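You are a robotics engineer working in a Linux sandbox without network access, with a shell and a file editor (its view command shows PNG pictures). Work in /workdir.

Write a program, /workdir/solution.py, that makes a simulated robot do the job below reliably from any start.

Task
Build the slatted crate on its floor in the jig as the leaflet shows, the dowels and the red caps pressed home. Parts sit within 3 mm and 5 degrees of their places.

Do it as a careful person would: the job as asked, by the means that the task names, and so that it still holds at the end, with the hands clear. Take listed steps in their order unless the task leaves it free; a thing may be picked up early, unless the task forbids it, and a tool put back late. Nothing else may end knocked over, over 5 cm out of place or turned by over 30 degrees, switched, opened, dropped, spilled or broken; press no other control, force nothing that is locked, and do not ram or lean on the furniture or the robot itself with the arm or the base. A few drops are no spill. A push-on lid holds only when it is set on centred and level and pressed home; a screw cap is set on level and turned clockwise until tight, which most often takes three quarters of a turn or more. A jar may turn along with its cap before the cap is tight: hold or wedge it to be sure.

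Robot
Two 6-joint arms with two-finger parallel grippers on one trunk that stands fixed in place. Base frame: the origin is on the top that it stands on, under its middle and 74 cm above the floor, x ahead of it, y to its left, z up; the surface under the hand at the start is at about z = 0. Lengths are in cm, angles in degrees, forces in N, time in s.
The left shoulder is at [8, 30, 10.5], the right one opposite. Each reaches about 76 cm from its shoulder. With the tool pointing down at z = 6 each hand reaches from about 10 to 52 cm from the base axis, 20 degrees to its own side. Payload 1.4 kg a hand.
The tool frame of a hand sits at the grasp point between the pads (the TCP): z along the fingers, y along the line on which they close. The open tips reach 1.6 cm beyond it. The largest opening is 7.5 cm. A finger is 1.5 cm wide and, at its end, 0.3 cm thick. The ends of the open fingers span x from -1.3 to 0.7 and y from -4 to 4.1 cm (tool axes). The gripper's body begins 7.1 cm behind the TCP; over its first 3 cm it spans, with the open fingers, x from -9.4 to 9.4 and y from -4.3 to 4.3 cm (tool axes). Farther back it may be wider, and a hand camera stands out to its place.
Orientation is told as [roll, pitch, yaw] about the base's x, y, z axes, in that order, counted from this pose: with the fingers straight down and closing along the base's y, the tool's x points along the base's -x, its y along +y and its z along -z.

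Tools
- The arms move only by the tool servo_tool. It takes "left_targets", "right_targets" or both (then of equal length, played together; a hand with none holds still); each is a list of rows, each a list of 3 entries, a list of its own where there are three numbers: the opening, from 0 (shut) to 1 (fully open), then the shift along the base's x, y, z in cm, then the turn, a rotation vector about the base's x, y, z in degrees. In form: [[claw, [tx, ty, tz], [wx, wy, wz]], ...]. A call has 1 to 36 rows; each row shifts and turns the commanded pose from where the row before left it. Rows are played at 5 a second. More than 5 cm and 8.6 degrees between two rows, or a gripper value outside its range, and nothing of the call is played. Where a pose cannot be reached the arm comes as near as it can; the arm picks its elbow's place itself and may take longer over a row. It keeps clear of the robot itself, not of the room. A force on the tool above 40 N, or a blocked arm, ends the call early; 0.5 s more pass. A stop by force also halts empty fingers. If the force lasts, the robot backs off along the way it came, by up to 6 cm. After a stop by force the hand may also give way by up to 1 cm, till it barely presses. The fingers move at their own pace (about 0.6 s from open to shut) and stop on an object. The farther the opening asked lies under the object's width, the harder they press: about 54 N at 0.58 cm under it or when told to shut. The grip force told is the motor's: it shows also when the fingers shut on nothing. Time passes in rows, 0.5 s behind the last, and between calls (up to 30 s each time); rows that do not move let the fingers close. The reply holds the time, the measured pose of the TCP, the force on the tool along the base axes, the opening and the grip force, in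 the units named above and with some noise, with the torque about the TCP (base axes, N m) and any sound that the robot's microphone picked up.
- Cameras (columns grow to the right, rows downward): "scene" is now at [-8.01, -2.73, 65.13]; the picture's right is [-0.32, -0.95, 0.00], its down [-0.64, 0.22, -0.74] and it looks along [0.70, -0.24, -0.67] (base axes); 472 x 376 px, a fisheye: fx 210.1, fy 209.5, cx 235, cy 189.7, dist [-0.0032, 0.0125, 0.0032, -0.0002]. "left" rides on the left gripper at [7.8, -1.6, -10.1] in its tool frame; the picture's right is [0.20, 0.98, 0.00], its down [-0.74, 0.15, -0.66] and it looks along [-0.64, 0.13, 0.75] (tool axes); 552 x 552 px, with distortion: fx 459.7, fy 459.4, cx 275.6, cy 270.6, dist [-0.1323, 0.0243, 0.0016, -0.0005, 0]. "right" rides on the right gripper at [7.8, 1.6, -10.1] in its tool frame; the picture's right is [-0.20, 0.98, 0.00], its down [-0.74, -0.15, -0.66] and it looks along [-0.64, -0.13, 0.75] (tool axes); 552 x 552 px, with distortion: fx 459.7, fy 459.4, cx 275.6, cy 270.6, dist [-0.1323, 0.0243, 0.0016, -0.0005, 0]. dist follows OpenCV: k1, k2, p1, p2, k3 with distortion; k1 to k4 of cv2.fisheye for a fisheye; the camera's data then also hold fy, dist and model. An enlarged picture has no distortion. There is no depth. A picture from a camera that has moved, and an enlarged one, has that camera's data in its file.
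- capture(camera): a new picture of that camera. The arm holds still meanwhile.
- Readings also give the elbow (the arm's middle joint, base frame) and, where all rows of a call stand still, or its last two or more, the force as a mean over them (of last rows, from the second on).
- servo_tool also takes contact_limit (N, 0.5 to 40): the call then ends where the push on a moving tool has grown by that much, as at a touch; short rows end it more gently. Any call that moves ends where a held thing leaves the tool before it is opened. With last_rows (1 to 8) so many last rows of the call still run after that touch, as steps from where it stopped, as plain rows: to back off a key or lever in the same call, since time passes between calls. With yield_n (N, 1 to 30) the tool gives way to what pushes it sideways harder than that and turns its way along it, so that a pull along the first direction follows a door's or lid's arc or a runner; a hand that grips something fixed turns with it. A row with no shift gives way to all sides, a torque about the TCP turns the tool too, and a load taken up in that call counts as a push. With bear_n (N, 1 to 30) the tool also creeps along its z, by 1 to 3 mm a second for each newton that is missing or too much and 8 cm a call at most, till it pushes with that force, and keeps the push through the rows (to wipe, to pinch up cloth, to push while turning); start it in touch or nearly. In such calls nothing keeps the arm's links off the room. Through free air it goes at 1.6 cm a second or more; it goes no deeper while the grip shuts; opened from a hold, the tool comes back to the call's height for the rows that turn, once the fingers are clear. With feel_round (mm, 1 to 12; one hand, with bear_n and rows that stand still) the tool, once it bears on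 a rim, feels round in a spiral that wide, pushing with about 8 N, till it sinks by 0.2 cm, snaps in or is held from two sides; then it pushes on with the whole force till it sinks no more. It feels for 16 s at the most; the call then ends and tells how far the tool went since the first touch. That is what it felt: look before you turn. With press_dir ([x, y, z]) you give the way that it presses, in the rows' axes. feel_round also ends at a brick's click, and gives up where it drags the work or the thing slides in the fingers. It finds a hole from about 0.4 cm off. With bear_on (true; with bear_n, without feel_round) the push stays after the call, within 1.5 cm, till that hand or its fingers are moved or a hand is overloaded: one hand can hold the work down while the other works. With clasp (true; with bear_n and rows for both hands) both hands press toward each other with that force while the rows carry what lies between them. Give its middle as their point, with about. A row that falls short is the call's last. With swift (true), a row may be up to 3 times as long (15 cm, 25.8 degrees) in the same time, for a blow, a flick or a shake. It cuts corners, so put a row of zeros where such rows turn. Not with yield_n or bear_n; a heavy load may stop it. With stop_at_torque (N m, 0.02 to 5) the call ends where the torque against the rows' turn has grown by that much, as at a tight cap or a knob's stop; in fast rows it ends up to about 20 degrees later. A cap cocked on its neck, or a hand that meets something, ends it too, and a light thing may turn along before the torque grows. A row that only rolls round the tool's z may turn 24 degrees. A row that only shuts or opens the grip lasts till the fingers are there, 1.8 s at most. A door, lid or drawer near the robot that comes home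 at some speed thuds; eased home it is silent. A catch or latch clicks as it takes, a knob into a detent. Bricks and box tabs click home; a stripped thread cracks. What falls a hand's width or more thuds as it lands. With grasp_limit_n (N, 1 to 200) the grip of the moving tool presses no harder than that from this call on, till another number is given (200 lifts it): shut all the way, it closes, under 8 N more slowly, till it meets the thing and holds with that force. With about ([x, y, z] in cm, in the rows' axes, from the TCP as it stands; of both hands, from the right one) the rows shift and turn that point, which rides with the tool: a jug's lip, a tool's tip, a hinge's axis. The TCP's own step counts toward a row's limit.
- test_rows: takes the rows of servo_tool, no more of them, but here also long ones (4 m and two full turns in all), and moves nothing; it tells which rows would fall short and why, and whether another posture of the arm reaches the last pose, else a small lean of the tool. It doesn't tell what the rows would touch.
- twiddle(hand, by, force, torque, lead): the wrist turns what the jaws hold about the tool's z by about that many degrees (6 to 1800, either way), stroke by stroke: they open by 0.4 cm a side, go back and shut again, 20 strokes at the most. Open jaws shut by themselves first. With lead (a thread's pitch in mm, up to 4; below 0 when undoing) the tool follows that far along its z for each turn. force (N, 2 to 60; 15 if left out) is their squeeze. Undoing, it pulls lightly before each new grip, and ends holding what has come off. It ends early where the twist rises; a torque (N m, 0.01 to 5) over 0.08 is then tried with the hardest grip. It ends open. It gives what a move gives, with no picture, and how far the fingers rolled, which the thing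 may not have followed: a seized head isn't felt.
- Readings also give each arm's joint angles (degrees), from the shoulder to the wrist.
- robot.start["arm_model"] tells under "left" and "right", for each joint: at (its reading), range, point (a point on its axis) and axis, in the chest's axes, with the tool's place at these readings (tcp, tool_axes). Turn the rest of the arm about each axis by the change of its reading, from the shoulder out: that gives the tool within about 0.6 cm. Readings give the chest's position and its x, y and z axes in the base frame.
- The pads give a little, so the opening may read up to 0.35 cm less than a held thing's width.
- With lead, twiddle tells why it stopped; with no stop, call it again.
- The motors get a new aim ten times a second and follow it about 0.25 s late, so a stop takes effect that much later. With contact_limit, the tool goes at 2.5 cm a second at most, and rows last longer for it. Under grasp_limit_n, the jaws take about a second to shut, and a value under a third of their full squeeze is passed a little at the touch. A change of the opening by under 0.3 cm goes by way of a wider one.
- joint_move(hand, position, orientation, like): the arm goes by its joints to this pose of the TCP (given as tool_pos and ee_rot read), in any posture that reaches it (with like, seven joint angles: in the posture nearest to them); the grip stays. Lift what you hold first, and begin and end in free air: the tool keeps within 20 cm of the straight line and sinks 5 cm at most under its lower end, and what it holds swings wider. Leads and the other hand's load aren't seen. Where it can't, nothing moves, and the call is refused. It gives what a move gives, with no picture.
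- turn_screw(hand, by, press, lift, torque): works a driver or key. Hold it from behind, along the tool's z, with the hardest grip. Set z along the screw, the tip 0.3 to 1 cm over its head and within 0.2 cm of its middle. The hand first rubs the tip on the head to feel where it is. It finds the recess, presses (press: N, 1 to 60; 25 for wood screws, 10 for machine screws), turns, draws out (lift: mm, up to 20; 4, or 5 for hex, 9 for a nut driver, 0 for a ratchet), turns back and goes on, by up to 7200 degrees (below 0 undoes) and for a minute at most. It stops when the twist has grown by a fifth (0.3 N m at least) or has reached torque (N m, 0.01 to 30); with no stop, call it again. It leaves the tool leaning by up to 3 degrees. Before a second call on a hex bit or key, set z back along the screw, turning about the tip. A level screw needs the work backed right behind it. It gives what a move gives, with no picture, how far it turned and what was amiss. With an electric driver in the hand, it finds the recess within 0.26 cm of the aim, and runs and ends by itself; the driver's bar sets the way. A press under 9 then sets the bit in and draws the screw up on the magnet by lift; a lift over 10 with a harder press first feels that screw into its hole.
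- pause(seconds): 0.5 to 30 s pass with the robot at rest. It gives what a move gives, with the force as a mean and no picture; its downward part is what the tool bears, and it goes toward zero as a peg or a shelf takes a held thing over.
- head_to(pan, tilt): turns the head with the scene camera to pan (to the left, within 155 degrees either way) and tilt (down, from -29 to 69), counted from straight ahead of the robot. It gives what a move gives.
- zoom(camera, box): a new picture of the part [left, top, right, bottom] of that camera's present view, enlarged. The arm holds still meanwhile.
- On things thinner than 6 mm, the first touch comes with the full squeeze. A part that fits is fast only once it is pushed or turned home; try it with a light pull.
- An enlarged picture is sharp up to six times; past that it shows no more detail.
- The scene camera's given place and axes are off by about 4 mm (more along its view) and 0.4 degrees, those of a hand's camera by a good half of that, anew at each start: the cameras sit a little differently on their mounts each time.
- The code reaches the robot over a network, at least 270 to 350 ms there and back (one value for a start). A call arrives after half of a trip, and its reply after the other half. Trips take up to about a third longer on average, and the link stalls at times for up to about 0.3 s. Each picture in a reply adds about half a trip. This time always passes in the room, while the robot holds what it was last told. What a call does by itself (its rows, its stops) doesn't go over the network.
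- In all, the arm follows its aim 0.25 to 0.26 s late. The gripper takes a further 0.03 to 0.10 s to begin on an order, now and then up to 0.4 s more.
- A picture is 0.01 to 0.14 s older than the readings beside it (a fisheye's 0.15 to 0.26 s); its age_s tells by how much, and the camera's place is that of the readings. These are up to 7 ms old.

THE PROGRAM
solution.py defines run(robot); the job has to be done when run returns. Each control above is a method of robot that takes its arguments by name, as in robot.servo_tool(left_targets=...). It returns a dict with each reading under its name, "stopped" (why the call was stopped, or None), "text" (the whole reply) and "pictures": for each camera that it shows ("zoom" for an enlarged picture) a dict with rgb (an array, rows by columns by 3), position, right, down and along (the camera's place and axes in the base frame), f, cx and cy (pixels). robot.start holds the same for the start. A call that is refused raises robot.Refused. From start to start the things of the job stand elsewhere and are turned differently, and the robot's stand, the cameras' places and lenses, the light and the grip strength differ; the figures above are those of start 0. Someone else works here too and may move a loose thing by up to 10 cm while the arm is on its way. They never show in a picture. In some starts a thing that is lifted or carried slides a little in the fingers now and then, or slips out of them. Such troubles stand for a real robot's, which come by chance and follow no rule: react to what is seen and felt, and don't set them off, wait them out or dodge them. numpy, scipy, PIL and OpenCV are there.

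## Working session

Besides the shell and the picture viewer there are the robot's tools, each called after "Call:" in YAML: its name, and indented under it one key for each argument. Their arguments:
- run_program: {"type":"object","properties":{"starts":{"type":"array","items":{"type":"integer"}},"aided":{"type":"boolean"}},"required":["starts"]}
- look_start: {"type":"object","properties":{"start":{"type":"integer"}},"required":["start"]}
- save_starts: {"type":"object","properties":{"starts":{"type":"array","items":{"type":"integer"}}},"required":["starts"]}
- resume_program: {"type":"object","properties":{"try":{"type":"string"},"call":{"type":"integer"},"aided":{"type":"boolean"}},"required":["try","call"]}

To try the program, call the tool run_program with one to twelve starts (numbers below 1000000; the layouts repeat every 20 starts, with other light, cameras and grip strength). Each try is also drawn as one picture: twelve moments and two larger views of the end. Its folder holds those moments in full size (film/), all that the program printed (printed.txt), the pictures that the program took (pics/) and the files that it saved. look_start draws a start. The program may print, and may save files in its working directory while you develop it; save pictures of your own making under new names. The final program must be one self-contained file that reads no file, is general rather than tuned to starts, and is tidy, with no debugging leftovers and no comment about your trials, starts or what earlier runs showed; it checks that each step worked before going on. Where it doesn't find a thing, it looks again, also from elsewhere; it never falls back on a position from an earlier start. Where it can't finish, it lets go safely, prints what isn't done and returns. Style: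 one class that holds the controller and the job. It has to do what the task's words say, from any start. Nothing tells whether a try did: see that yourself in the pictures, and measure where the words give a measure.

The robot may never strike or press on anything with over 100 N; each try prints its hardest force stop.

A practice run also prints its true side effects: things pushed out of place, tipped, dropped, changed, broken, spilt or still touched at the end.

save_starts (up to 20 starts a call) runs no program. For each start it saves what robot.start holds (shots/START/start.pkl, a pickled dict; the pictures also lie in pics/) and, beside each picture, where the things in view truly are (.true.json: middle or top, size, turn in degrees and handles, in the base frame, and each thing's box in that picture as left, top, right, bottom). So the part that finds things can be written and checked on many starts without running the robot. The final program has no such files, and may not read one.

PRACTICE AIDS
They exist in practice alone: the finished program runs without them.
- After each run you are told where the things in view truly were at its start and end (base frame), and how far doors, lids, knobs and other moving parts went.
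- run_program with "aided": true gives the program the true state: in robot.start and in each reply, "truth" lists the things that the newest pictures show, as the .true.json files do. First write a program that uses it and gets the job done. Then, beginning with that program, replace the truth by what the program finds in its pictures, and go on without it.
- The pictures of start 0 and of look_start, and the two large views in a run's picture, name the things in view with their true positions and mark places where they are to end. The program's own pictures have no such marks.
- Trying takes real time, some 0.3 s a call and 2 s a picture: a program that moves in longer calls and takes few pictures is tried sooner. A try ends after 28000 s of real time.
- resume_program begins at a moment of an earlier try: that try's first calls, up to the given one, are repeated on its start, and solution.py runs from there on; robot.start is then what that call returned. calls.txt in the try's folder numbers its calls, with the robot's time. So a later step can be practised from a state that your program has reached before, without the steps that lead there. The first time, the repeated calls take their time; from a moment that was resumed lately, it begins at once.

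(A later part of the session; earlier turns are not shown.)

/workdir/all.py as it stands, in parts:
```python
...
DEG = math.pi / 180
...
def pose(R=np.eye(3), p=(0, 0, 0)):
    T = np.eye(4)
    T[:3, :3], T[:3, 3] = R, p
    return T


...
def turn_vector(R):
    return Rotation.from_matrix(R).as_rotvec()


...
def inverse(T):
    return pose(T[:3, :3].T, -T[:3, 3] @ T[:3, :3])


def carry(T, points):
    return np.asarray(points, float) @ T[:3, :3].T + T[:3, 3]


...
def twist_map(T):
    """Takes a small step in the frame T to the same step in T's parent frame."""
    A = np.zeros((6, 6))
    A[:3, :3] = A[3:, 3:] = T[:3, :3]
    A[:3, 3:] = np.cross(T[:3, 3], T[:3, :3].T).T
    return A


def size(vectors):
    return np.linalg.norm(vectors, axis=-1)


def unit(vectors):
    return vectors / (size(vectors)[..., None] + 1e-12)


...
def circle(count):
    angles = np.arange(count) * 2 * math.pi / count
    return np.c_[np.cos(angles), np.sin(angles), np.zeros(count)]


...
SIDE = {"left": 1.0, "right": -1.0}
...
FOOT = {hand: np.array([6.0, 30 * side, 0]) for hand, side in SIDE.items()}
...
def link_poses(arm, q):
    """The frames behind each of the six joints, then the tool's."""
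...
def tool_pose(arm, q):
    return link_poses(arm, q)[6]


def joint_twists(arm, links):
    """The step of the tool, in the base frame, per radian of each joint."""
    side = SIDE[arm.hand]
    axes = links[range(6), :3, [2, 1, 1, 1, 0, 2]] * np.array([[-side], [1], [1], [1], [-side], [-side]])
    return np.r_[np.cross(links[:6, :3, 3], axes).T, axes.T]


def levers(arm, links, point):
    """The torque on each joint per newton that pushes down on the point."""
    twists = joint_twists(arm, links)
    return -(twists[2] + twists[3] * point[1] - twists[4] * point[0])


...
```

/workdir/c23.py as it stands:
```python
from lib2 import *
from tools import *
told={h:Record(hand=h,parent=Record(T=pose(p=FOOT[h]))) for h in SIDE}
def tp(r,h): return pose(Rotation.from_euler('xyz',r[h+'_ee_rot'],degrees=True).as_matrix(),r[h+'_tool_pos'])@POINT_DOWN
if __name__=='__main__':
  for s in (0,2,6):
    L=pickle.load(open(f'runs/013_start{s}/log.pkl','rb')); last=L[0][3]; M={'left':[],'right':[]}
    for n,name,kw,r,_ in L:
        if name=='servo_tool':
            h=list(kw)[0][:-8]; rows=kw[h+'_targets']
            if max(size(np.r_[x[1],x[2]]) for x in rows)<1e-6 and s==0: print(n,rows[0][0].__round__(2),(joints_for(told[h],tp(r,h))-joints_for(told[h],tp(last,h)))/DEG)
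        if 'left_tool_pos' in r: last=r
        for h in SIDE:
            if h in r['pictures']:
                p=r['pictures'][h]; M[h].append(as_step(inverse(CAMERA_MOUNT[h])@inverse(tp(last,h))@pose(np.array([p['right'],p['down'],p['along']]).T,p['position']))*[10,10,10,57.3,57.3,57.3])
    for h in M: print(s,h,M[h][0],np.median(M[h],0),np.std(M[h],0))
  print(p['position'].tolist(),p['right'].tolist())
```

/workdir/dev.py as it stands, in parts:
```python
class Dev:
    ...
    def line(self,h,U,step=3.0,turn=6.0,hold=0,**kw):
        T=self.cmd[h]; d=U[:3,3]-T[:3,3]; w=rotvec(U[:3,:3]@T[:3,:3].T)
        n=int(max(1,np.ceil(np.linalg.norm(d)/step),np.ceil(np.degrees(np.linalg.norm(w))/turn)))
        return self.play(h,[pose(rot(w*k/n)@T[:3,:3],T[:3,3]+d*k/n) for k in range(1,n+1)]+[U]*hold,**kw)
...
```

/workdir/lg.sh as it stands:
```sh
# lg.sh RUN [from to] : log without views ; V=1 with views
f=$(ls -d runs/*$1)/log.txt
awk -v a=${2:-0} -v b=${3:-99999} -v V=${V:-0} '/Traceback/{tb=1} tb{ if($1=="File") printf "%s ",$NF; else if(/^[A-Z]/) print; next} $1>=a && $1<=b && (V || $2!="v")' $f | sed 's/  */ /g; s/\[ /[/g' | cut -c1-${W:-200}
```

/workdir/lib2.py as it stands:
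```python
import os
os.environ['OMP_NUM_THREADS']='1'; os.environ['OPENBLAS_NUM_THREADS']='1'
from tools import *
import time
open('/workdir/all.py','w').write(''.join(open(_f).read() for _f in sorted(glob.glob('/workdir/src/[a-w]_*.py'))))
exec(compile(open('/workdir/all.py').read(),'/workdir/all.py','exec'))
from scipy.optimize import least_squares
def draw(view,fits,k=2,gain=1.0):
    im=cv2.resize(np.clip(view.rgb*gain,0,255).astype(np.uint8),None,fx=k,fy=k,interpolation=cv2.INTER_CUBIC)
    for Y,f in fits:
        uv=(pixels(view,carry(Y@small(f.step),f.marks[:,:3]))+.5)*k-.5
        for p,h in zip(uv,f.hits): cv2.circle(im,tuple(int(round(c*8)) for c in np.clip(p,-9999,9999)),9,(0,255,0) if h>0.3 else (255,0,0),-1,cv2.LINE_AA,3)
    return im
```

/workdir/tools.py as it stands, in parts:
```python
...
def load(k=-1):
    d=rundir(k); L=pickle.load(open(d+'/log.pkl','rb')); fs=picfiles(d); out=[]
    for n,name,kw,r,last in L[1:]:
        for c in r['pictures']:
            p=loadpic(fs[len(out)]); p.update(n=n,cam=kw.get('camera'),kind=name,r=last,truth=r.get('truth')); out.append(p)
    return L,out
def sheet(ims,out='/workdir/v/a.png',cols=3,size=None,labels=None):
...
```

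View /workdir/v/a.png

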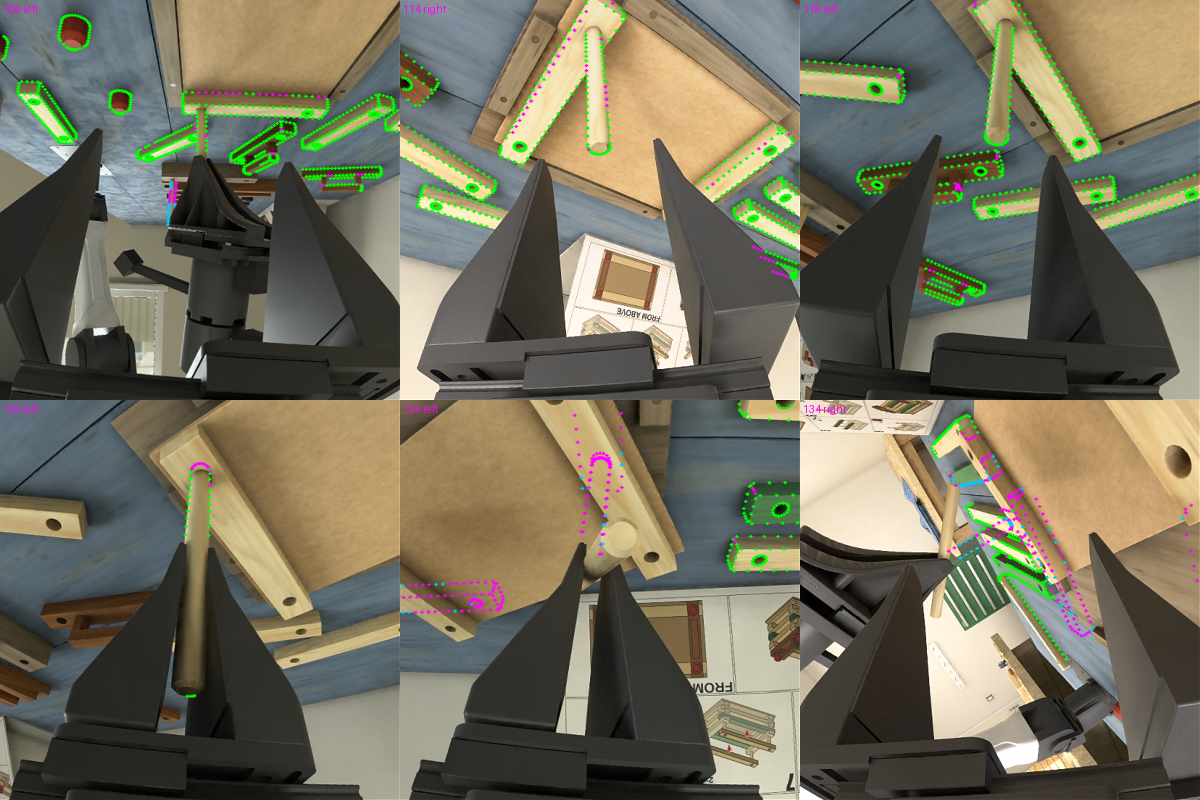

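```bash
cd /workdir && V=1 W=170 sh lg.sh 018_start214 222 256 | sed 's/ [hsclg][0-9]*:[0-9X/]*//g'; echo; V=1 W=170 sh lg.sh 018_start218 100 135 | sed 's/ [hsclg][0-9]*:[0-9X/]*//g'
```

```text
222 v 222 r d17:70 f0:68 d20:67 | d17[0,-1,0] d19[0,0,0] d20[1,0,0]
223 v 223 l f0:65 d17:65 d18:59 | d17[0,-1,0] d19[0,0,0] d20[1,0,0]
224 v 224 s f0:74 d17:72 d20:60 | d17[0,-1,0] d19[0,0,0] d20[1,0,0]
224 line_up [1.6 1.6 1. ] [0.2 0. -0.1]
227 settled [0.3 0.1 -0.1]
228 v 228 r d17:72 f0:66 d20:67 | d17[0,-1,0] d19[0,0,0] d20[1,0,0]
229 v 229 l f0:62 d17:68 d18:60 | d17[0,-1,0] d19[0,0,0] d20[1,0,0]
230 v 230 s f0:71 d17:68 d20:62 | d17[0,-1,0] d19[0,0,0] d20[1,0,0]
230 line_up [0.4 0.2 -0.6] [0.4 -0.5 -0.1]
231 feed [0.5 0. 2.7] 2.1 [1.2, 0.7, 2.7]
233 v 233 r d17:71 f0:69 d20:69 | d17[0,-1,0] d19[0,0,0] d20[1,0,0]
234 v 234 l f0:66 d17:55 d18:60 | d17[-1,-1,0] d19[0,0,0] d20[1,0,0]
235 v 235 s f0:74 d17:75 d20:58 | d17[0,0,0] d19[0,0,0] d20[1,0,0]
240 settled [0.5 0.4 1.9]
241 v 241 r d17:71 f0:68 d20:69 | d17[1,-1,0] d19[0,0,0] d20[1,0,0]
242 v 242 l f0:65 d17:68 d18:56 | d17[0,-1,0] d19[0,0,0] d20[1,0,0]
243 v 243 s f0:74 d17:73 d20:57 | d17[0,-1,0] d19[0,0,0] d20[1,0,0]
243 line_up [0.8 0.6 1.6] [0.6 -1.5 0. ]
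249 settled [-0.6 -1. -0.5]
250 v 250 r d17:73 f0:64 d20:67 | d17[1,-1,0] d19[0,0,0] d20[1,0,0]
251 v 251 l f0:64 d17:67 d18:60 | d17[0,-1,0] d19[0,0,0] d20[1,0,0]
252 v 252 s f0:71 d17:70 d20:61 | d17[0,-1,0] d19[0,0,0] d20[1,0,0]
252 line_up [-0.2 -0.6 -0.9] [0.3 -0.2 0. ]
run build work park travel follow play RuntimeError: the left arm stopped (out of reach)

104 settled [-0.2 -0.3 0.1]
105 v 105 r d20:71 f0:73 | d20[-1,0,-1]
106 v 106 l f0:65 d17:56 d18:50 d19:46 d20:50 | d20[-1,0,-2]
107 v 107 s f0:77 d20:64 | d20[-1,-1,-1]
107 line_up [-0.4 -0.4 -0.3] [-0. -0.4 0.1]
108 feed [0.2 0.1 2.9] -1.9 [-5.9, -7.3, -2.5]
110 v 110 r d20:67 f0:80 | d20[-1,0,-2]
111 v 111 l f0:66 d17:54 d18:47 d19:51 d20:31X41 | d20[-1,0,-2]
112 v 112 s f0:80 d20:67 | d20[-1,-1,-1]
117 settled [-0.7 -0.4 0.6]
118 v 118 r d20:72 f0:72 | d20[-1,0,-1]
119 v 119 l f0:66 d17:49 d18:48 d19:53 d20:47 | d20[-1,-1,-1]
120 v 120 s f0:78 d20:64 | d20[-1,-1,-1]
120 line_up [-1.1 -0.6 0. ] [-0.2 -1.1 -0. ]
122 settled [-0.4 0.2 0.3]
123 v 123 r d20:73 f0:73 | d20[-1,0,-1]
124 v 124 l f0:65 d17:51 d18:44 d19:51 d20:45 | d20[-2,0,-1]
125 v 125 s f0:78 d20:65 | d20[-2,0,-1]
125 line_up [-0.6 0. 0.1] [-0.2 -1.1 -0. ]
126 feed [0.1 0.7 2.6] -1.9 [-5.8, -5.7, 1.1]
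128 v 128 r d20:64 f0:79 | d20[-1,0,-1]
129 v 129 l f0:66 d17:48 d18:39 d19:48 d20:38X41 | d20[-1,0,-1]
130 v 130 s f0:79 d20:61 | d20[-1,0,-1]
135 settled [0.9 1.7 1.2]
```

```bash
cd /workdir && W=170 sh lg.sh 018_start217 215 310; W=170 sh lg.sh 018_start216 469 545 ; W=150 sh lg.sh 018_start216 806 884 | grep -v settled
```

```text
215 press 17 False [-1.4 -0.2 -2.9] [0.1, -0.7, 17.6] [0. -0.2 0.2 0.1 -0.1 -0.1]
216 ! ['heard: snap']
216 press 21 True [-1.2 0.2 -6.7] [-1.8, 1.5, 16.0] [-0.1 0.3 -0.5 0.8 -0.2 0. ]
225 fit_dowel (3,) === t 432.8 real 636
225 pick right dowel [38.8 -11. 0.6] cost 2.1 gap 4.4 at [0. 0. 8.2] pitch/roll [30.2 0.4] q [32. 3. 112. 35. 91. 1.]
237 stand_dowel right
247 settled [-1.3 -2.4 -0.6]
249 line_up [-0.9 -3. -2.2] [0.8 -0.9 -0.3]
254 settled [-0.9 -2.3 -1.5]
256 line_up [-0.8 -2.7 -2.2] [0.9 -0.9 -0.3]
261 settled [-0.3 -1.1 -3.5]
263 line_up [-0. -1. -3.7] [0.7 -0.7 -0.3]
268 settled [-1.4 -3.5 -1.6]
270 line_up [-1.5 -3.9 -2.2] [1. -1.1 -0.3]
276 settled [-0.9 -1.3 -1.9]
278 line_up [-0.5 -1.2 -2.2] [0.3 -0.2 -0.1]
283 settled [1.4 3.8 6.1]
285 line_up [2.2 4. 6.2] [-0.7 1.3 -0.1]
285 SETBACK the dowel won't line up @ fit_dowel stand_dowel line_up
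286 fit_dowel (3,) === t 530.4 real 793
286 stand_dowel right
295 settled [1.1 2.8 4.6]
297 line_up [1.7 3. 3.8] [-0.3 0.3 0.1]
303 settled [0. -0.6 -0.5]
305 line_up [-0.4 -0.4 -1.4] [0.2 -0.3 0.1]
309 feed [0.8 2.6 4. ] 1.9 [-3.1, -8.2, -3.1]
309 SETBACK the right arm can't get there @ fit_dowel stand_dowel glide
309 fit_dowel (3,) === t 561.8 real 849
309 stand_dowel right
469 fit_bar ('green', (0, 1), 2) === t 832.6 real 1213
469 pick left green [26.6 71.8 0.8] cost 2.9 gap 4.4 at [-0.4 0. 1.3] pitch/roll [25. -0.] q [-61. 35. 84. 39. 103. 28.]
481 set_down left
488 pick left green [14.7 62.7 0.8] cost 2.7 gap 4.4 at [-0.4 0. 1.3] pitch/roll [25. 0.] q [-74. 7. 123. 26. 88. -6.]
499 set_down left
506 pick left green [14.9 62.8 0.8] cost 2.7 gap 4.4 at [-0.4 0. 1.3] pitch/roll [25. 0.] q [-74. 7. 123. 26. 88. -6.]
514 set_down left
521 pick left green [14.9 63. 0.8] cost 2.7 gap 4.4 at [-0.4 0. 1.3] pitch/roll [25. 0.] q [-74. 7. 122. 26. 88. -6.]
528 set_down left
535 SETBACK no hold on the green serves @ fit_bar fetch
535 fit_bar ('green', (0, 1), 2) === t 953.5 real 1344
535 pick left green [15. 62.8 0.8] cost 2.8 gap 4.4 at [1.6 0. 1.3] pitch/roll [25. 0.] q [-74. 11. 118. 26. 88. -6.]
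806 fit_bar ('long', (0, 1), 4) === t 1379.7 real 2020
806 pick left long [39.9 69.6 0.8] cost 3.1 gap 4.4 at [1.6 0. 1.3] pitch/roll [25.1 0. ] q [-48. 58. 44. 61. 108. 42.]
824 thread left
833 line_up [0.4 -1. 0.4] [0.3 -0.2 -0.1]
838 line_up [0.3 0.3 0.3] [0.2 -0.1 -0.3]
839 feed [1.5 -0.6 3. ] 1.7 [-5.3, 0.3, -0.1]
840 entered -1.0 [2. -0.1 -0.8]
850 line_up [0.3 0.4 -0.1] [0. -0.1 -0.2]
851 feed [0.5 -0.7 2.9] -2.1 [1.1, 0.9, 5.5]
852 entered -1.0 [0.9 -0.9 -0.8]
861 line_up [-0.1 0.2 -0.3] [-0.1 -0.1 -0.2]
862 feed [0.5 0.1 2.3] 2.4 [-3.1, 0.5, 3.7]
863 entered -1.0 [0.7 0.3 -0.8]
875 line_up [0.3 0.7 -0.1] [-0.3 -0.3 -0.2]
879 feed [0. -0.6 2.9] -3.2 [-3.6, 0.5, 2.8]
880 entered -1.0 [0.1 -0.5 -0.7]
884 SETBACK the long won't go on its dowels @ fit_bar thread
884 set_down left
```

```bash
cd /workdir && cat > c30.py <<'E'
from lib2 import *
for d in sorted(glob.glob('runs/018_*')):
    M=pickle.load(open(d+'/moves.pkl','rb'))
    for h in SIDE:
        X=[m for m in M if m[0]==h and m[2]>0]
        if len(X)<40: continue
        S=np.array([m[4] for m in X]); E=np.array([m[6]-m[7] for m in X])/DEG; N=np.array([m[1] for m in X]); Q=np.array([m[5] for m in X])
        arm=Record(hand=h,parent=Record(T=pose(p=FOOT[h])))
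        LV=np.array([levers(arm,link_poses(arm,q),carry(tool_pose(arm,q),(-3,0,-10))) for q in Q])
        o=[]
        for j in range(6):
            k=S[:,j]!=0; A=np.c_[np.ones(k.sum()),S[k,j],(LV[k,j]-LV[k,j].mean())/10]
            r=least_squares(lambda x:A@x-E[k,j],np.zeros(3),loss='soft_l1',f_scale=.05)
            o.append('%5.2f %4.2f %5.2f s%.2f'%(*r.x,1.48*np.median(abs(r.fun))))
        print(d[-3:],h[0],len(X),' |'.join(o))
E
python c30.py
```

```text
201 l 53  0.01 0.08  0.00 s0.14 | 0.26 0.26  0.21 s0.28 | 0.10 0.09 -0.78 s0.20 | 0.33 0.34  1.09 s0.59 |-0.10 0.45 -0.76 s0.17 | 0.01 0.61 11.03 s0.11
201 r 50  0.08 0.06  0.00 s0.13 |-0.15 0.21  0.08 s0.19 | 0.29 -0.05 -0.57 s0.49 |-0.30 0.36 -0.28 s0.40 |-0.00 0.52 -0.24 s0.12 | 0.08 0.52 -3.91 s0.20
204 l 627  0.24 0.12  0.00 s0.26 | 0.07 0.20  0.10 s0.44 | 0.08 0.21 -0.84 s0.43 | 0.17 0.49  0.12 s0.46 | 0.16 0.39 -1.34 s0.29 | 0.04 0.40 -7.03 s0.24
204 r 64  0.01 0.02  0.00 s0.16 | 0.20 0.04  0.03 s0.31 |-0.21 0.09 -0.84 s0.45 |-0.03 0.37 -0.21 s0.53 |-0.06 0.44 -0.44 s0.16 | 0.02 0.60 -2.01 s0.25
205 l 56  0.03 0.20  0.00 s0.13 |-0.15 0.28 -0.11 s0.43 | 0.17 0.03  0.31 s0.55 |-0.16 0.40 -0.30 s0.48 | 0.06 0.34 -0.55 s0.16 | 0.09 0.32  0.71 s0.26
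205 r 327 -0.04 0.14  0.00 s0.15 |-0.26 0.25 -0.03 s0.19 | 0.13 0.15  0.64 s0.29 | 0.04 0.37 -0.07 s0.30 |-0.05 0.46 -0.92 s0.18 |-0.08 0.51  2.19 s0.20
206 l 59 -0.16 0.09  0.00 s0.14 |-0.14 0.23 -0.09 s0.18 |-0.05 0.12  0.14 s0.38 | 0.21 0.49  0.11 s0.24 |-0.13 0.42 -0.34 s0.12 |-0.06 0.56 -0.20 s0.15
208 l 342  0.13 0.06  0.00 s0.16 | 0.06 0.23  0.01 s0.24 |-0.06 0.16 -0.46 s0.48 | 0.01 0.41  0.04 s0.45 | 0.05 0.42 -0.21 s0.15 | 0.00 0.44 -4.86 s0.15
208 r 42  0.03 0.06  0.00 s0.09 |-0.04 0.26 -0.20 s0.39 | 0.13 -0.08  0.95 s0.67 |-0.23 0.65 -1.03 s0.76 | 0.11 0.54  0.46 s0.16 | 0.48 0.81  8.73 s0.22
209 l 92  0.02 0.07  0.00 s0.14 |-0.32 0.09  0.07 s0.37 | 0.11 0.12  0.67 s0.43 |-0.20 0.19 -0.62 s0.31 | 0.07 0.40 -1.22 s0.17 |-0.04 0.43  3.43 s0.15
213 l 73  0.13 0.13  0.00 s0.13 |-0.15 0.22  0.14 s0.24 |-0.02 0.20  0.21 s0.44 | 0.12 0.53  0.31 s0.35 | 0.05 0.43 -1.46 s0.13 | 0.10 0.48 -4.08 s0.13
214 l 153 -0.03 0.05  0.00 s0.11 |-0.16 0.20 -0.01 s0.21 |-0.08 0.13  0.07 s0.26 | 0.13 0.39 -0.17 s0.26 |-0.02 0.40 -1.02 s0.18 |-0.00 0.55  3.01 s0.18
214 r 120 -0.09 0.02  0.00 s0.15 |-0.43 0.16 -0.20 s0.24 | 0.62 0.04  0.52 s0.62 |-0.24 0.47 -0.26 s0.42 |-0.12 0.44 -1.22 s0.16 |-0.16 0.51 -2.77 s0.12
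216 l 580 -0.10 0.13  0.00 s0.27 | 0.32 0.23  0.23 s0.44 |-0.46 0.24 -1.22 s0.56 |-0.06 0.49 -0.33 s0.38 | 0.04 0.37 -1.22 s0.23 | 0.01 0.43 -0.63 s0.29
217 l 316 -0.00 0.07  0.00 s0.16 | 0.11 0.23  0.04 s0.24 |-0.27 0.22 -0.07 s0.37 | 0.17 0.48  0.02 s0.29 | 0.15 0.38 -0.37 s0.15 |-0.18 0.47 -1.31 s0.22
217 r 132  0.09 0.09  0.00 s0.11 |-0.27 0.27 -0.10 s0.37 | 0.13 0.19  0.54 s0.68 |-0.27 0.33 -0.52 s0.64 | 0.02 0.39 -0.70 s0.16 | 0.14 0.40  1.36 s0.18
218 l 371 -0.18 0.08  0.00 s0.18 | 0.70 0.13 -0.27 s0.60 |-1.66 -0.06 -0.09 s1.25 | 0.75 0.96  0.12 s0.93 | 0.28 0.35 -0.44 s0.54 | 0.81 0.63 -0.78 s0.52
218 r 256  0.01 0.07  0.00 s0.23 | 0.00 0.26 -0.01 s0.29 | 0.01 0.09 -1.21 s0.71 |-0.24 0.29  0.56 s0.81 | 0.14 0.48  1.42 s0.33 |-0.33 0.53  2.42 s0.32
219 l 86  0.12 0.12  0.00 s0.17 | 0.30 0.28  0.14 s0.29 |-0.66 0.55  0.78 s0.48 | 4.45 2.25 25.56 s1.64 |-0.04 0.40 -0.46 s0.24 | 0.01 0.49  8.66 s0.25
```

```bash
cd /workdir && cat > c31.py <<'E'
from lib2 import *
import cv2
rows=[]
for s,h in ((216,'left'),(218,'left'),(204,'left'),(205,'right')):
    M=pickle.load(open(f'runs/018_start{s}/moves.pkl','rb'))
    X=[m for m in M if m[0]==h and m[2]>0]
    arm=Record(hand=h,parent=Record(T=pose(p=FOOT[h])))
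    LAG=np.array([.08,.22,.17,.42,.41,.5])*DEG
    D=[]
    for m in X:
        A=tool_pose(arm,m[6]-LAG*m[4]); B=tool_pose(arm,m[7]); D.append(np.r_[m[3],(A-B)[:3,3]*10,turn_vector(A[:3,:3]@B[:3,:3].T)/DEG])
    D=np.array(D); ims=[]
    for a,sc in ((1,12),(4,60)):
        im=np.full((240,700,3),255,np.uint8)
        for y in range(0,240,60): cv2.line(im,(0,y),(700,y),(200,200,200))
        for k,c in enumerate(((255,0,0),(0,160,0),(0,0,255))):
            for d in D: cv2.circle(im,(int(d[0]/D[-1,0]*695),int(120-d[a+k]*sc)),1,c,-1)
        ims.append(im)
    rows+=ims
sheet(rows,cols=2)
E
python c31.py
```

```text
(no output)
```

View /workdir/v/a.png

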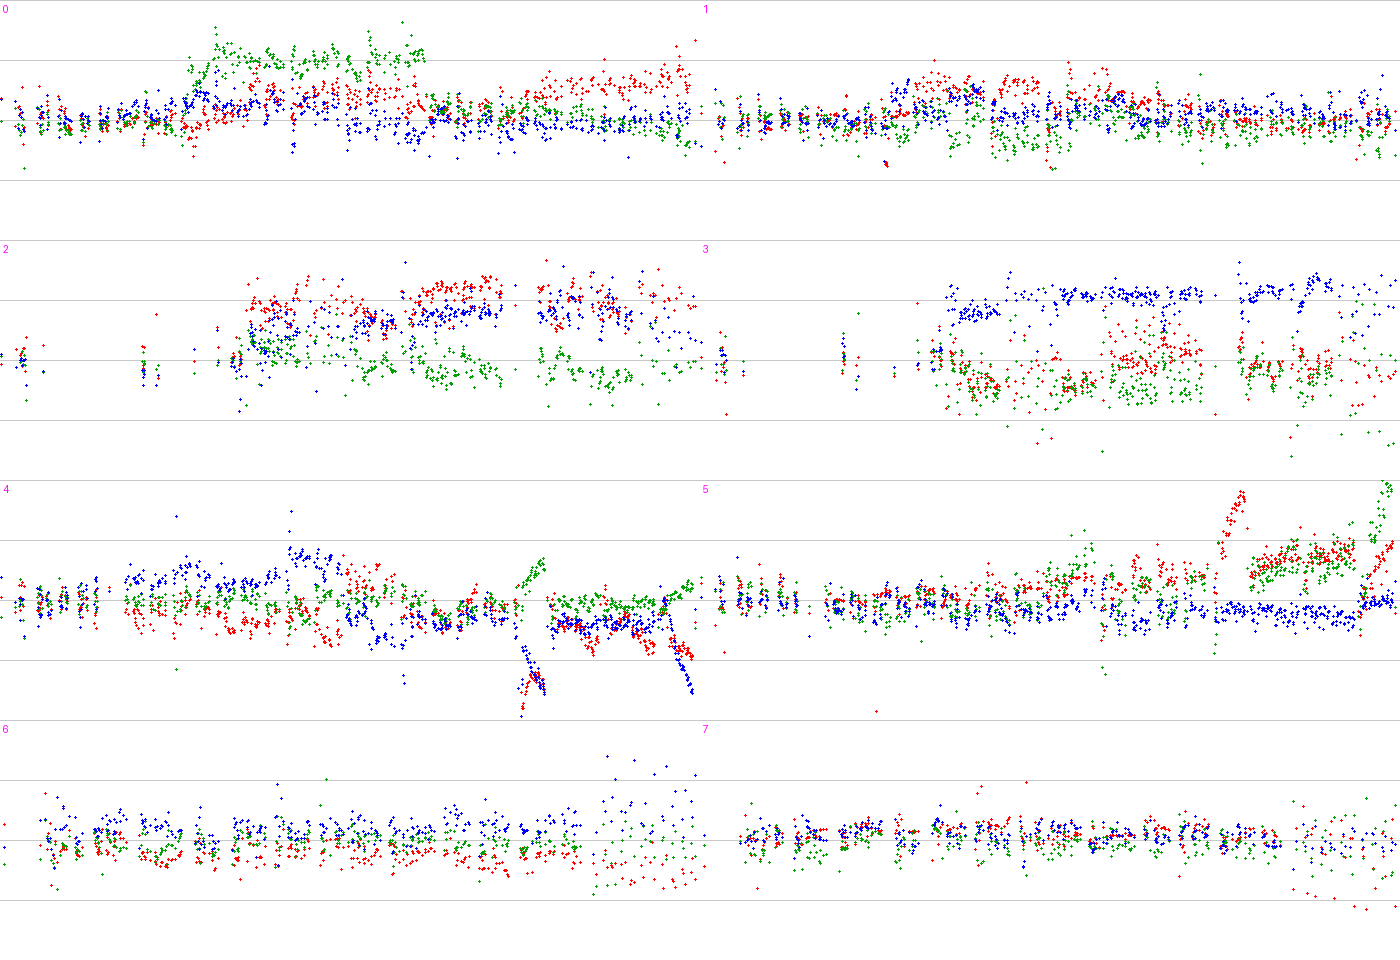

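```bash
cd /workdir && python - <<'E'
import pickle
L=pickle.load(open('runs/018_start216/log.pkl','rb')); print([l for l in L[402][3]['text'].split('\n') if 'approach' in l or 'allow' in l], L[402][3]['stopped'])
L=pickle.load(open('runs/018_start208/log.pkl','rb')); print([l for l in L[981][3]['text'].split('\n') if 'approach' in l], L[981][3]['stopped'])
E
cat > c32.py <<'E'
from lib2 import *
LAG=np.array([.08,.22,.17,.42,.41,.5])*DEG
def kf(X,stops,h,local,sagsd,lagsd,ql=25,trem=0.05,jn=0.04,show=False):
    arm=Record(hand=h,parent=Record(T=pose(p=FOOT[h])))
    sd=np.r_[[.2]*3,[.4*DEG]*3,lagsd*LAG,sagsd*np.array([0,.004,.005,.03,.06,0])*DEG,local*np.array([1,1,1,2,2,2])*DEG]
    x=np.r_[np.zeros(6),LAG,0,0,0,0,-.08*DEG*(sagsd>0),0,np.zeros(6)]; P=np.diag(sd**2); out=[]; last=None; n0=0
    for _,N,learn,n,S,aim,cmd,q in X:
        if any(n0<s<=n for s in stops): P[:6,:6]+=np.diag((2*sd[:6])**2)
        n0=n
        if last is not None:
            k=math.exp(-size(q-last)/(ql*DEG)-.03); x[18:]*=k; P[18:]*=k; P[:,18:]*=k; P[18:,18:]+=np.diag((1-k*k)*sd[18:]**2)
        last=q
        if not learn: continue
        links=link_poses(arm,q); T=links[6]; Ji=np.linalg.inv(twist_map(inverse(T))@joint_twists(arm,links)); Jc=np.c_[Ji[:,:3]@T[:3,:3].T,Ji[:,3:]]
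        H=np.c_[Jc,np.diag(S),np.diag(levers(arm,links,carry(T,(-3,0,-10)))),np.eye(6)]; m=S!=0
        if not m.any(): continue
        R=(Jc*np.r_[[trem**2]*3,[(.1*DEG)**2]*3])@Jc.T+np.eye(6)*(jn*DEG)**2
        r=(cmd-q-H@x)*m; out.append(np.r_[N,m[3:].any(),np.linalg.solve(Jc,r)[:3]*10])
        H=H[m]; Sg=H@P@H.T+R[m][:,m]; d2=r[m]@np.linalg.solve(Sg,r[m]); Sg=Sg*max(1,d2/12); K=np.linalg.solve(Sg,H@P).T; x=x+K@r[m]; P=P-K@H@P
    if show: print(h[0],x[:3]*10,x[3:6]/DEG,x[6:12]/DEG,x[12:18]/DEG*10)
    return np.array(out)
DATA=[]
for d in sorted(glob.glob('runs/018_*')):
    if d[-3:] in('209','213','219','201'): continue
    M=pickle.load(open(d+'/moves.pkl','rb')); L=pickle.load(open(d+'/log.pkl','rb'))
    for h in SIDE:
        X=[m for m in M if m[0]==h and m[3]<1050]
        st=[l[0] for l in L if l[1]=='servo_tool' and h+'_targets' in l[2] and (l[3]['stopped'] or 'approached' in l[3]['text'])]
        if len(X)>60: DATA.append((X,st,h))
if __name__=='__main__':
  for p in [(0,0,0),(0,0,.3),(0,1,.3),(.05,0,0),(.1,0,0),(.05,1,.3),(.1,1,.3)]:
    O=np.concatenate([kf(*D,*p,show=p==(.05,1,.3)) for D in DATA]); a=O[:,1]>0
    print(p,'wrist moves',1.48*np.median(abs(O[a,2:]),0),np.percentile(size(O[a,2:]),[50,90]),'nudges',1.48*np.median(abs(O[~a,2:]),0),np.percentile(size(O[~a,2:]),[50,90]))
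  O=np.array([np.r_[(m[4][3:]!=0).any(),(tool_pose(arm,m[7]+(m[5]-m[7])*(m[4]!=0))-tool_pose(arm,m[7]))[:3,3]*10] for X,_,h in DATA for arm in [Record(hand=h,parent=Record(T=pose(p=FOOT[h])))] for m in X if m[2] and m[4].any()]); a=O[:,0]>0
  print('as run',np.percentile(size(O[a,1:]),[50,90]),np.percentile(size(O[~a,1:]),[50,90]))
E
python c32.py
```

```text
["left hand out of reach, approached as far as the arm can: row 6 (row 6: the arm would meet the robot's body; short by 0.3 cm and 0.0 degrees)", "left joints allow a turn about the tool's z of: [0.0, -10.0]"] None
["left hand out of reach, approached as far as the arm can: row 3 (row 3: the arm would meet the robot's body; short by 0.9 cm and 0.0 degrees)"] None
(0, 0, 0) wrist moves [0.99 0.91 1.22] [1.63 3.54] nudges [0.94 0.75 1.26] [1.46 3.55]
(0, 0, 0.3) wrist moves [0.96 0.88 1.18] [1.58 3.39] nudges [0.91 0.79 1.26] [1.46 3.46]
(0, 1, 0.3) wrist moves [0.95 0.86 1.17] [1.55 3.46] nudges [0.89 0.77 1.23] [1.44 3.42]
(0.05, 0, 0) wrist moves [0.98 0.89 1.18] [1.56 3.51] nudges [0.85 0.66 0.91] [1.2  3.08]
(0.1, 0, 0) wrist moves [0.96 0.89 1.14] [1.57 3.44] nudges [0.8  0.6  0.78] [1.05 2.95]
l [-1.01 -0.64 -1.76] [-0.46  0.22  0.32] [0.06 0.18 0.11 0.38 0.35 0.39] [ 0.   -0.   -0.01 -0.01 -0.49  0.  ]
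r [ 0.83  0.21 -0.47] [-0.03  0.07  0.  ] [0.05 0.14 0.07 0.49 0.44 0.57] [ 0.    0.01 -0.03  0.01 -0.3   0.  ]
r [-1.3  -0.43  0.61] [-0.03 -0.02 -0.03] [0.06 0.19 0.11 0.29 0.39 0.5 ] [ 0.   -0.01 -0.01 -0.18 -0.87  0.  ]
l [-0.09  0.97  0.7 ] [ 0.05  0.03 -0.01] [0.07 0.2  0.07 0.37 0.42 0.53] [ 0.   -0.01  0.02 -0.22 -0.69  0.  ]
l [-0.28  1.9   1.18] [0.   0.25 0.69] [0.05 0.19 0.09 0.39 0.4  0.44] [ 0.    0.01 -0.02 -0.01 -0.38  0.  ]
l [-0.84  0.04  4.21] [0.2  0.2  0.07] [0.03 0.18 0.07 0.38 0.39 0.5 ] [ 0.   -0.01  0.01 -0.05 -0.7   0.  ]
r [ 0.39 -0.93  0.32] [ 0.04 -0.18 -0.06] [0.06 0.14 0.06 0.46 0.37 0.47] [ 0.   -0.01 -0.   -0.08 -0.75  0.  ]
l [ 0.28  0.18 -1.22] [-0.06  0.02 -0.09] [0.07 0.19 0.11 0.42 0.37 0.42] [ 0.    0.01 -0.06  0.   -0.79  0.  ]
l [1.14 0.95 0.58] [-0.15  0.57 -0.35] [0.06 0.18 0.11 0.4  0.35 0.5 ] [ 0.    0.01 -0.02 -0.03 -0.35  0.  ]
r [-0.68 -0.23  0.6 ] [ 0.1  -0.05  0.05] [0.04 0.15 0.02 0.42 0.41 0.42] [ 0.    0.    0.02 -0.14 -0.31  0.  ]
l [3.68 0.87 2.33] [-0.86  0.03 -0.87] [0.05 0.14 0.02 0.3  0.36 0.55] [ 0.    0.02 -0.07  0.16 -0.38  0.  ]
r [ 1.73 -0.12 -0.58] [ 0.04 -0.21 -0.2 ] [0.06 0.17 0.12 0.41 0.35 0.45] [ 0.   -0.02 -0.   -0.05  0.2   0.  ]
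(0.05, 1, 0.3) wrist moves [0.93 0.83 1.13] [1.48 3.39] nudges [0.86 0.67 0.94] [1.22 2.99]
(0.1, 1, 0.3) wrist moves [0.89 0.86 1.11] [1.47 3.33] nudges [0.79 0.62 0.78] [1.06 2.79]
as run [1.85 4.64] [1.24 3.43]
```

```bash
cd /workdir && cat > c33.py <<'E'
from c32 import *
def simple(X,stops,h,g1,g2,LAG,gj=0,clip=0.3):
    arm=Record(hand=h,parent=Record(T=pose(p=FOOT[h]))); x=np.zeros(6); b=np.zeros(6); out=[]
    for _,N,learn,n,S,aim,cmd,q in X:
        if not learn or not S.any(): continue
        links=link_poses(arm,q); T=links[6]; Ji=np.linalg.inv(twist_map(inverse(T))@joint_twists(arm,links)); Jc=np.c_[Ji[:,:3]@T[:3,:3].T,Ji[:,3:]]
        r=(cmd-q-Jc@x-LAG*S-b)*(S!=0); e=np.linalg.solve(Jc,r); out.append(np.r_[N,S[3:].any(),e[:3]*10,r/DEG,S,n])
        k=min(1,clip/size(e[:3])); x+=(g1 if S[3:].any() else g2)*e*k
        b=b*(0.3 if S[3:].any() else .9)+gj*r*k
    return np.array(out)
if __name__=='__main__':
  for g1,g2,L,gj in [(.15,.3,0,0),(.15,.3,1,0),(.3,.3,1,0),(.3,.5,1,0),(.5,.5,1,0),(.15,.15,1,.3),(.3,.3,2,0),(.3,.3,3,0)]:
    LAG=np.array([[.03,.14,.14,.36,.4,.55],[.06,.17,.08,.4,.38,.48],[.04,.13,.06,.4,.38,.48],[.08,.21,.1,.4,.38,.48]][L])*DEG
    O=np.concatenate([simple(*D,g1,g2,LAG,gj) for D in DATA]); a=O[:,1]>0
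    print(g1,g2,L,gj,np.percentile(size(O[a,2:5]),[50,90]),'nudges',1.48*np.median(abs(O[~a,2:5]),0),np.percentile(size(O[~a,2:5]),[50,90]))
E
python c33.py
```

```text
0.15 0.3 0 0 [1.57 3.43] nudges [0.73 0.63 0.79] [1.08 2.96]
0.15 0.3 1 0 [1.47 3.26] nudges [0.75 0.6  0.81] [1.07 2.9 ]
0.3 0.3 1 0 [1.42 3.08] nudges [0.73 0.59 0.76] [1.03 2.7 ]
0.3 0.5 1 0 [1.46 3.2 ] nudges [0.69 0.55 0.73] [0.98 2.86]
0.5 0.5 1 0 [1.46 3.16] nudges [0.66 0.54 0.74] [0.98 2.77]
0.15 0.15 1 0.3 [1.46 3.16] nudges [0.68 0.57 0.74] [0.98 2.71]
0.3 0.3 2 0 [1.47 3.1 ] nudges [0.76 0.62 0.75] [1.06 2.65]
0.3 0.3 3 0 [1.41 3.11] nudges [0.71 0.58 0.78] [1.03 2.81]
```

```bash
cd /workdir && cat > c34.py <<'E'
from c33 import *
LAG=np.array([.06,.17,.08,.4,.38,.48])*DEG
R=[]
for X,st,h in DATA:
    O=simple(X,st,h,.3,.3,LAG); prev={b[3]:a for a,b in zip(X,X[1:])}; cur={m[3]:m for m in X}
    for o in O:
        n=int(o[-1])
        if n in prev and not o[1]:
            R.append(np.r_[o[:17],(cur[n][5]-prev[n][7])/DEG,cur[n][7]/DEG,prev[n][4],(cur[n][7]-prev[n][7])/DEG])
R=np.array(R); print(len(R))
for lo,hi in ((20,45),(45,60),(60,80),(80,110),(110,165)):
    k=(R[:,25]>lo)&(R[:,25]<hi); print(lo,hi,k.sum(),np.percentile(size(R[k,2:5]),[50,90]),1.48*np.median(abs(R[k,5:8]),0))
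ims=[]
for j in range(3):
    im=np.full((450,450,3),255,np.uint8); cv2.line(im,(0,225),(450,225),(200,)*3); cv2.line(im,(225,0),(225,450),(200,)*3); cv2.line(im,(0,450),(450,0),(200,)*3)
    for r in R: cv2.circle(im,(int(225+r[17+j]*150),int(225-r[35+j]*150)),1,(255,0,0) if r[29+j]*r[11+j]<0 else (0,0,255),-1)
    ims.append(im)
sheet(ims)
E
python c34.py
```

```text
1605
20 45 177 [2.26 5.22] [0.   0.23 0.68]
45 60 261 [1.7  3.59] [0.   0.1  0.43]
60 80 381 [0.9  1.89] [0.03 0.11 0.19]
80 110 614 [0.85 1.8 ] [0.05 0.11 0.19]
110 165 172 [0.9 1.7] [0.07 0.12 0.13]
```

View /workdir/v/a.png

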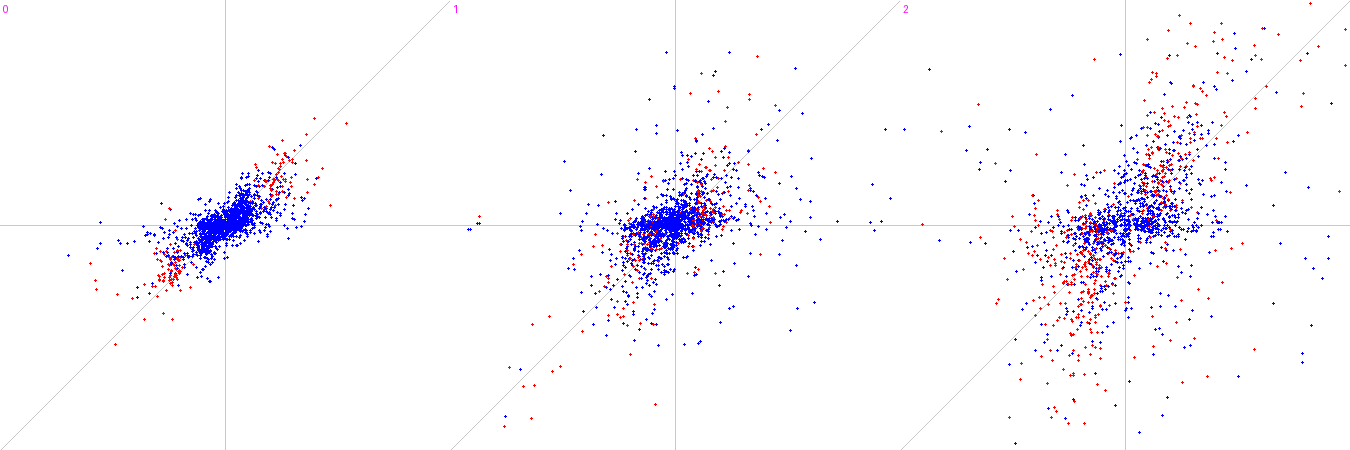

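```bash
cd /workdir && cat > c35.py <<'E'
from c32 import *
R=[]
for X,st,h in DATA:
    arm=Record(hand=h,parent=Record(T=pose(p=FOOT[h])))
    for m in X:
        if m[2] and not m[4][3:].any() and not any(s<m[3] for s in st): R.append(np.r_[m[7][2]/DEG,(tool_pose(arm,m[7])-tool_pose(arm,m[5]))[:3,3]*10])
R=np.array(R)
for lo,hi in ((20,35),(35,45),(45,52),(52,60),(60,70),(70,80),(80,110),(110,165)):
    k=(R[:,0]>lo)&(R[:,0]<hi); print(lo,hi,k.sum(),np.percentile(size(R[k,1:3]),[50,90]),np.percentile(abs(R[k,3]),[50,90])) if k.any() else 0
import re
from c23 import tp
for d in sorted(glob.glob('runs/018_*')):
    L=pickle.load(open(d+'/log.pkl','rb')); o=[]
    for l in open(d+'/log.txt'):
        if 'fit_' in l: kind=l.split()[1][4]
        if ' press ' in l and ('True' in l or 'press 33' in l):
            n=int(l.split()[0]); h=list(L[n][2])[0][:-8]; T=tp(L[n][3],h); v=np.array(l.split('[')[1].split(']')[0].split(),float); u=unit((T[:3,3]-FOOT[h])*[1,1,0])
            o.append('%s%d:%s%s(%.0f,%.0f,%.0f)'%(kind,math.degrees(math.acos(-T[2,2])),l.split()[2],l.split()[3][0],v@u,np.cross(u,v)[2],v[2]))
    print(d[-3:],*o)
E
python c35.py
```

```text
20 35 69 [1.44 3.41] [1.8  5.21]
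35 45 84 [1.21 2.26] [1.49 2.94]
45 52 104 [1.19 2.03] [1.11 2.6 ]
52 60 79 [0.89 1.93] [1.11 2.49]
60 70 27 [0.55 1.48] [0.65 2.06]
70 80 152 [0.79 1.6 ] [0.54 1.24]
80 110 373 [0.81 1.64] [0.45 1.12]
110 165 134 [0.8  1.58] [0.41 1.2 ]
201
204 d12:21T(-0,-0,-6) d12:29T(-2,-1,-8) d7:21T(0,-1,-7) d19:25T(-4,-0,-14) c7:17T(0,-1,-4)
205 d15:21T(-2,-1,-9) d12:25T(-1,-0,-8) d13:21T(-1,-0,-6) d11:25T(-1,-1,-6)
206 d10:25T(-1,-0,-8) d9:25T(-0,1,-7) d9:25T(-0,0,-12)
208 d14:25T(-2,-1,-9) d10:25T(-1,-0,-7) d18:21T(-2,-1,-8) d9:25T(-1,-1,-7) c8:17T(0,-1,-4) c8:17T(1,-0,-4)
209 d9:25T(-0,-1,-10) d11:25T(-1,-1,-6) d17:25T(-3,-1,-10) d22:25T(-4,-1,-10)
213 d8:25T(-0,-0,-10) d11:25T(-1,0,-7) d20:21T(-3,0,-8) d22:25T(-4,1,-10)
214 d8:25T(-0,0,-9) d8:25T(-1,0,-8) d9:25T(-0,1,-10) d12:21T(-1,-1,-8)
216 d6:21T(0,2,-7) d4:25T(-0,0,-7) d4:25T(0,0,-9) d9:29T(-1,-1,-8) c10:17T(-0,-0,-6) c5:12T(0,0,-2) c6:17T(-0,-1,-5) c14:17T(0,-0,-4)
217 d6:21T(0,-1,-8) d9:21T(0,-1,-5) d15:21T(-1,-0,-7) d7:25T(-1,0,-11)
218 d5:25T(0,-2,-12) d14:21T(-1,1,-8) d9:25T(-1,-0,-10) d8:25T(-0,0,-7)
219 d10:21T(-0,0,-7) d13:25T(-2,1,-7) d19:25T(-4,1,-10) d22:25T(-4,1,-8)
```

```bash
cd /workdir && grep -h "left the tool" runs/01[3-8]_*/log.txt | cut -c1-160; W=170 sh lg.sh 018_start208 225 470 | grep -v "settled\|line_up\|feed\|entered\|press"; W=170 sh lg.sh 018_start204 1040 1500 | grep -v "settled" | tail -32
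```

```text
90    ! ['stopped in row 10 (left hand): the held thing left the tool; the commanded pose is now the measured one']
RuntimeError: the left arm stopped (stopped in row 10 (left hand): the held thing left the tool; the commanded pose is now the measured one)
1409    ! ['stopped in row 25 (left hand): the held thing left the tool; the commanded pose is now the measured one']
1409 SETBACK the left arm stopped (stopped in row 25 (left hand): the held thing left the tool; the commanded pose is now the measured one) @ recover free_hand 
283    ! ['stopped in row 11 (left hand): the held thing left the tool; the commanded pose is now the measured one']
283 SETBACK the left arm stopped (stopped in row 11 (left hand): the held thing left the tool; the commanded pose is now the measured one) @ fit_bar fetch pick 
298    ! ['stopped in row 11 (left hand): the held thing left the tool; the commanded pose is now the measured one']
298 SETBACK the left arm stopped (stopped in row 11 (left hand): the held thing left the tool; the commanded pose is now the measured one) @ fit_bar fetch pick 
492    ! ['stopped in row 7 (left hand): the held thing left the tool; the commanded pose is now the measured one']
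492 SETBACK the left arm stopped (stopped in row 7 (left hand): the held thing left the tool; the commanded pose is now the measured one) @ recover free_hand se
229 stand_dowel left
249 lower 0.73 [0. -0. 1.9] [-0.6, -0.1, 9.3]
259 pick left dowel [29.3 19.9 1.7] cost 0.2 gap 4.4 at [0. -0. 8.2] pitch/roll [8.7 -0.1] q [23. -1. 111. 62. 91. 7.]
268 ! ['heard: snap']
277 fit_bar ('long', (0, 1), 0) === t 547.8 real 796
277 pick left long [15.3 60.6 0.8] cost 6.8 gap 4.4 at [5.6 0. 1.3] pitch/roll [-25. -0.] q [-69. 34. 95. 75. 101. -21.]
283 ! ['stopped in row 11 (left hand): the held thing left the tool; the commanded pose is now the measured one']
283 SETBACK the left arm stopped (stopped in row 11 (left hand): the held thing left the tool; the commanded pose is now the measured one) @ fit_bar fetch pick glide foll
286 locate long [15.2 60.6 5.6]
290 located long 38.58418147990227 [15. 60.4 0.8] [0.7 0.7 0. ] [0. -0. 1.] 0.5272960825463967
290 fit_bar ('long', (0, 1), 0) === t 580.7 real 831
290 pick left long [15.1 60.4 0.8] cost 6.8 gap 4.4 at [-5.6 0. 1.3] pitch/roll [-25. -0.2] q [-69. 33. 96. 75. 101. -21.]
298 ! ['stopped in row 11 (left hand): the held thing left the tool; the commanded pose is now the measured one']
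298 SETBACK the left arm stopped (stopped in row 11 (left hand): the held thing left the tool; the commanded pose is now the measured one) @ fit_bar fetch pick glide foll
301 locate long [15. 60.5 5.7]
305 located long 39.52559550300417 [14.8 60.4 0.8] [-0.7 -0.7 0. ] [0. -0. 1.] 0.5639589836636678
305 fit_bar ('long', (0, 1), 0) === t 617.9 real 869
305 pick left long [14.8 60.3 0.8] cost 6.8 gap 4.4 at [5.6 0. 1.3] pitch/roll [-25.2 -0.2] q [-70. 33. 96. 75. 101. -21.]
312 set_down left
319 pick left long [8.8 60. 0.8] cost 6.6 gap 4.4 at [5.6 0. 1.3] pitch/roll [-25. -0.] q [-86. 31. 98. 76. 89. 5.]
333 thread left
361 fit_bar ('long', (2, 3), 0) === t 719.6 real 1020
361 pick left long [33.6 63.6 0.8] cost 3.1 gap 4.4 at [-3.8 0. 1.2] pitch/roll [10.1 0. ] q [-55. 47. 63. 64. 97. 40.]
372 SETBACK the fingers didn't close on the long @ fit_bar fetch pick grip
375 locate long [33.7 63.6 0.8]
381 located long 81.03010373923286 [35.8 69.4 0.8] [0.1 -1. -0. ] [-0. -0. 1.] -0.56425109374306
381 fit_bar ('long', (2, 3), 0) === t 774.2 real 1079
381 pick left long [35.8 69.4 0.8] cost 3.5 gap 4.4 at [-3.7 0. 1.3] pitch/roll [15. 0.4] q [-56. 62. 34. 73. 101. 41.]
399 thread left
422 fit_bar ('short', (0, 2), 1) === t 853.1 real 1195
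422 pick left short [15.5 -6.9 0.8] cost 0.4 gap 4.4 at [0.2 0. 1.2] pitch/roll [10. -0.] q [76. 27. 93. 50. 85. -23.]
439 thread left
464 locate long [39.4 61.5 0.8]
470 located long 60.738851236496004 [40. 61.6 0.8] [0. -1. 0.] [-0. 0. 1.] 0.6132839292518946
470 fit_bar ('short', (1, 3), 1) === t 966.8 real 1355
470 pick left short [27.4 4.6 0.8] cost 0.4 gap 4.4 at [-0.2 0. 1.2] pitch/roll [10. -0.] q [51. 18. 108. 46. 85. -23.]
1277 line_up [1.9 -0.3 -0.4] [2. -0.3 0.2]
1286 line_up [1.7 -0.6 -0.7] [2. -0.3 -0.5]
1286 SETBACK the cap won't line up @ fit_cap line_up
1287 set_down left
1294 fit_cap (1,) === t 2206.7 real 4913
1294 pick left cap [35.9 44.8 0. ] cost 0.2 gap 4.4 at [0. 0.2 2.1] pitch/roll [10. -0.] q [-25. 19. 106. 45. 89. -10.]
1318 line_up [1.3 -1.4 0.2] [2.5 -0. 0.3]
1327 line_up [1.7 -1.2 0.2] [3.2 -0.8 -0. ]
1336 line_up [1.4 -0.9 0.3] [1.6 -0.3 -0.1]
1345 line_up [1.2 -0.2 0.1] [1.3 -0.1 -0.1]
1351 feed [2. -1.1 5.2] 2.5 [-2.6, 2.0, 13.4]
1364 line_up [1.9 -1.2 -0.9] [2.3 -0.3 0. ]
1373 line_up [1.4 -0.7 -0.8] [1.2 -0.2 -0. ]
1381 line_up [1.4 -0.6 -0.1] [2.8 -0.4 0. ]
1390 line_up [1.3 -0.9 0.1] [0.8 -0.1 -0. ]
1398 line_up [1.1 -0.5 0.3] [2.2 -0.3 -0. ]
1407 line_up [1.3 -0.5 -0.2] [2.4 -0.3 -0. ]
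1407 SETBACK the cap won't line up @ fit_cap line_up
1408 set_down left
1409 ! ['stopped in row 25 (left hand): the held thing left the tool; the commanded pose is now the measured one']
1409 SETBACK the left arm stopped (stopped in row 25 (left hand): the held thing left the tool; the commanded pose is now the measured one) @ recover free_hand set_down t
1412 locate cap [35.8 44.7 4.9]
1419 located cap 17.109886428282763 [45.2 41.7 0.2] [1. -0. 0.] [-0. 0. 1.] 0.7536439758480751
1419 fit_cap (1,) === t 2393.7 real 5711
1419 pick left cap [45.2 41.7 0.1] cost 0.5 gap 4.4 at [0. -0.2 2.1] pitch/roll [9.9 0.3] q [-17. 35. 83. 57. 98. 51.]
1445 line_up [2.1 0.1 2.2] [-4.1 -2.4 0.5]
1454 line_up [1.5 -0.2 2.4] [-0.8 -0.6 0.1]
1462 line_up [1.6 -0.3 2.1] [-1.9 -1.2 0.3]
1471 line_up [1.5 -0.5 1.9] [-2.1 -1.1 0.3]
1480 line_up [1.5 -0.6 2.1] [-2.5 -0.8 0.1]
1489 line_up [1.2 -0.5 1.3] [-1.8 -0.3 -0. ]
1489 SETBACK the cap won't line up @ fit_cap line_up
```

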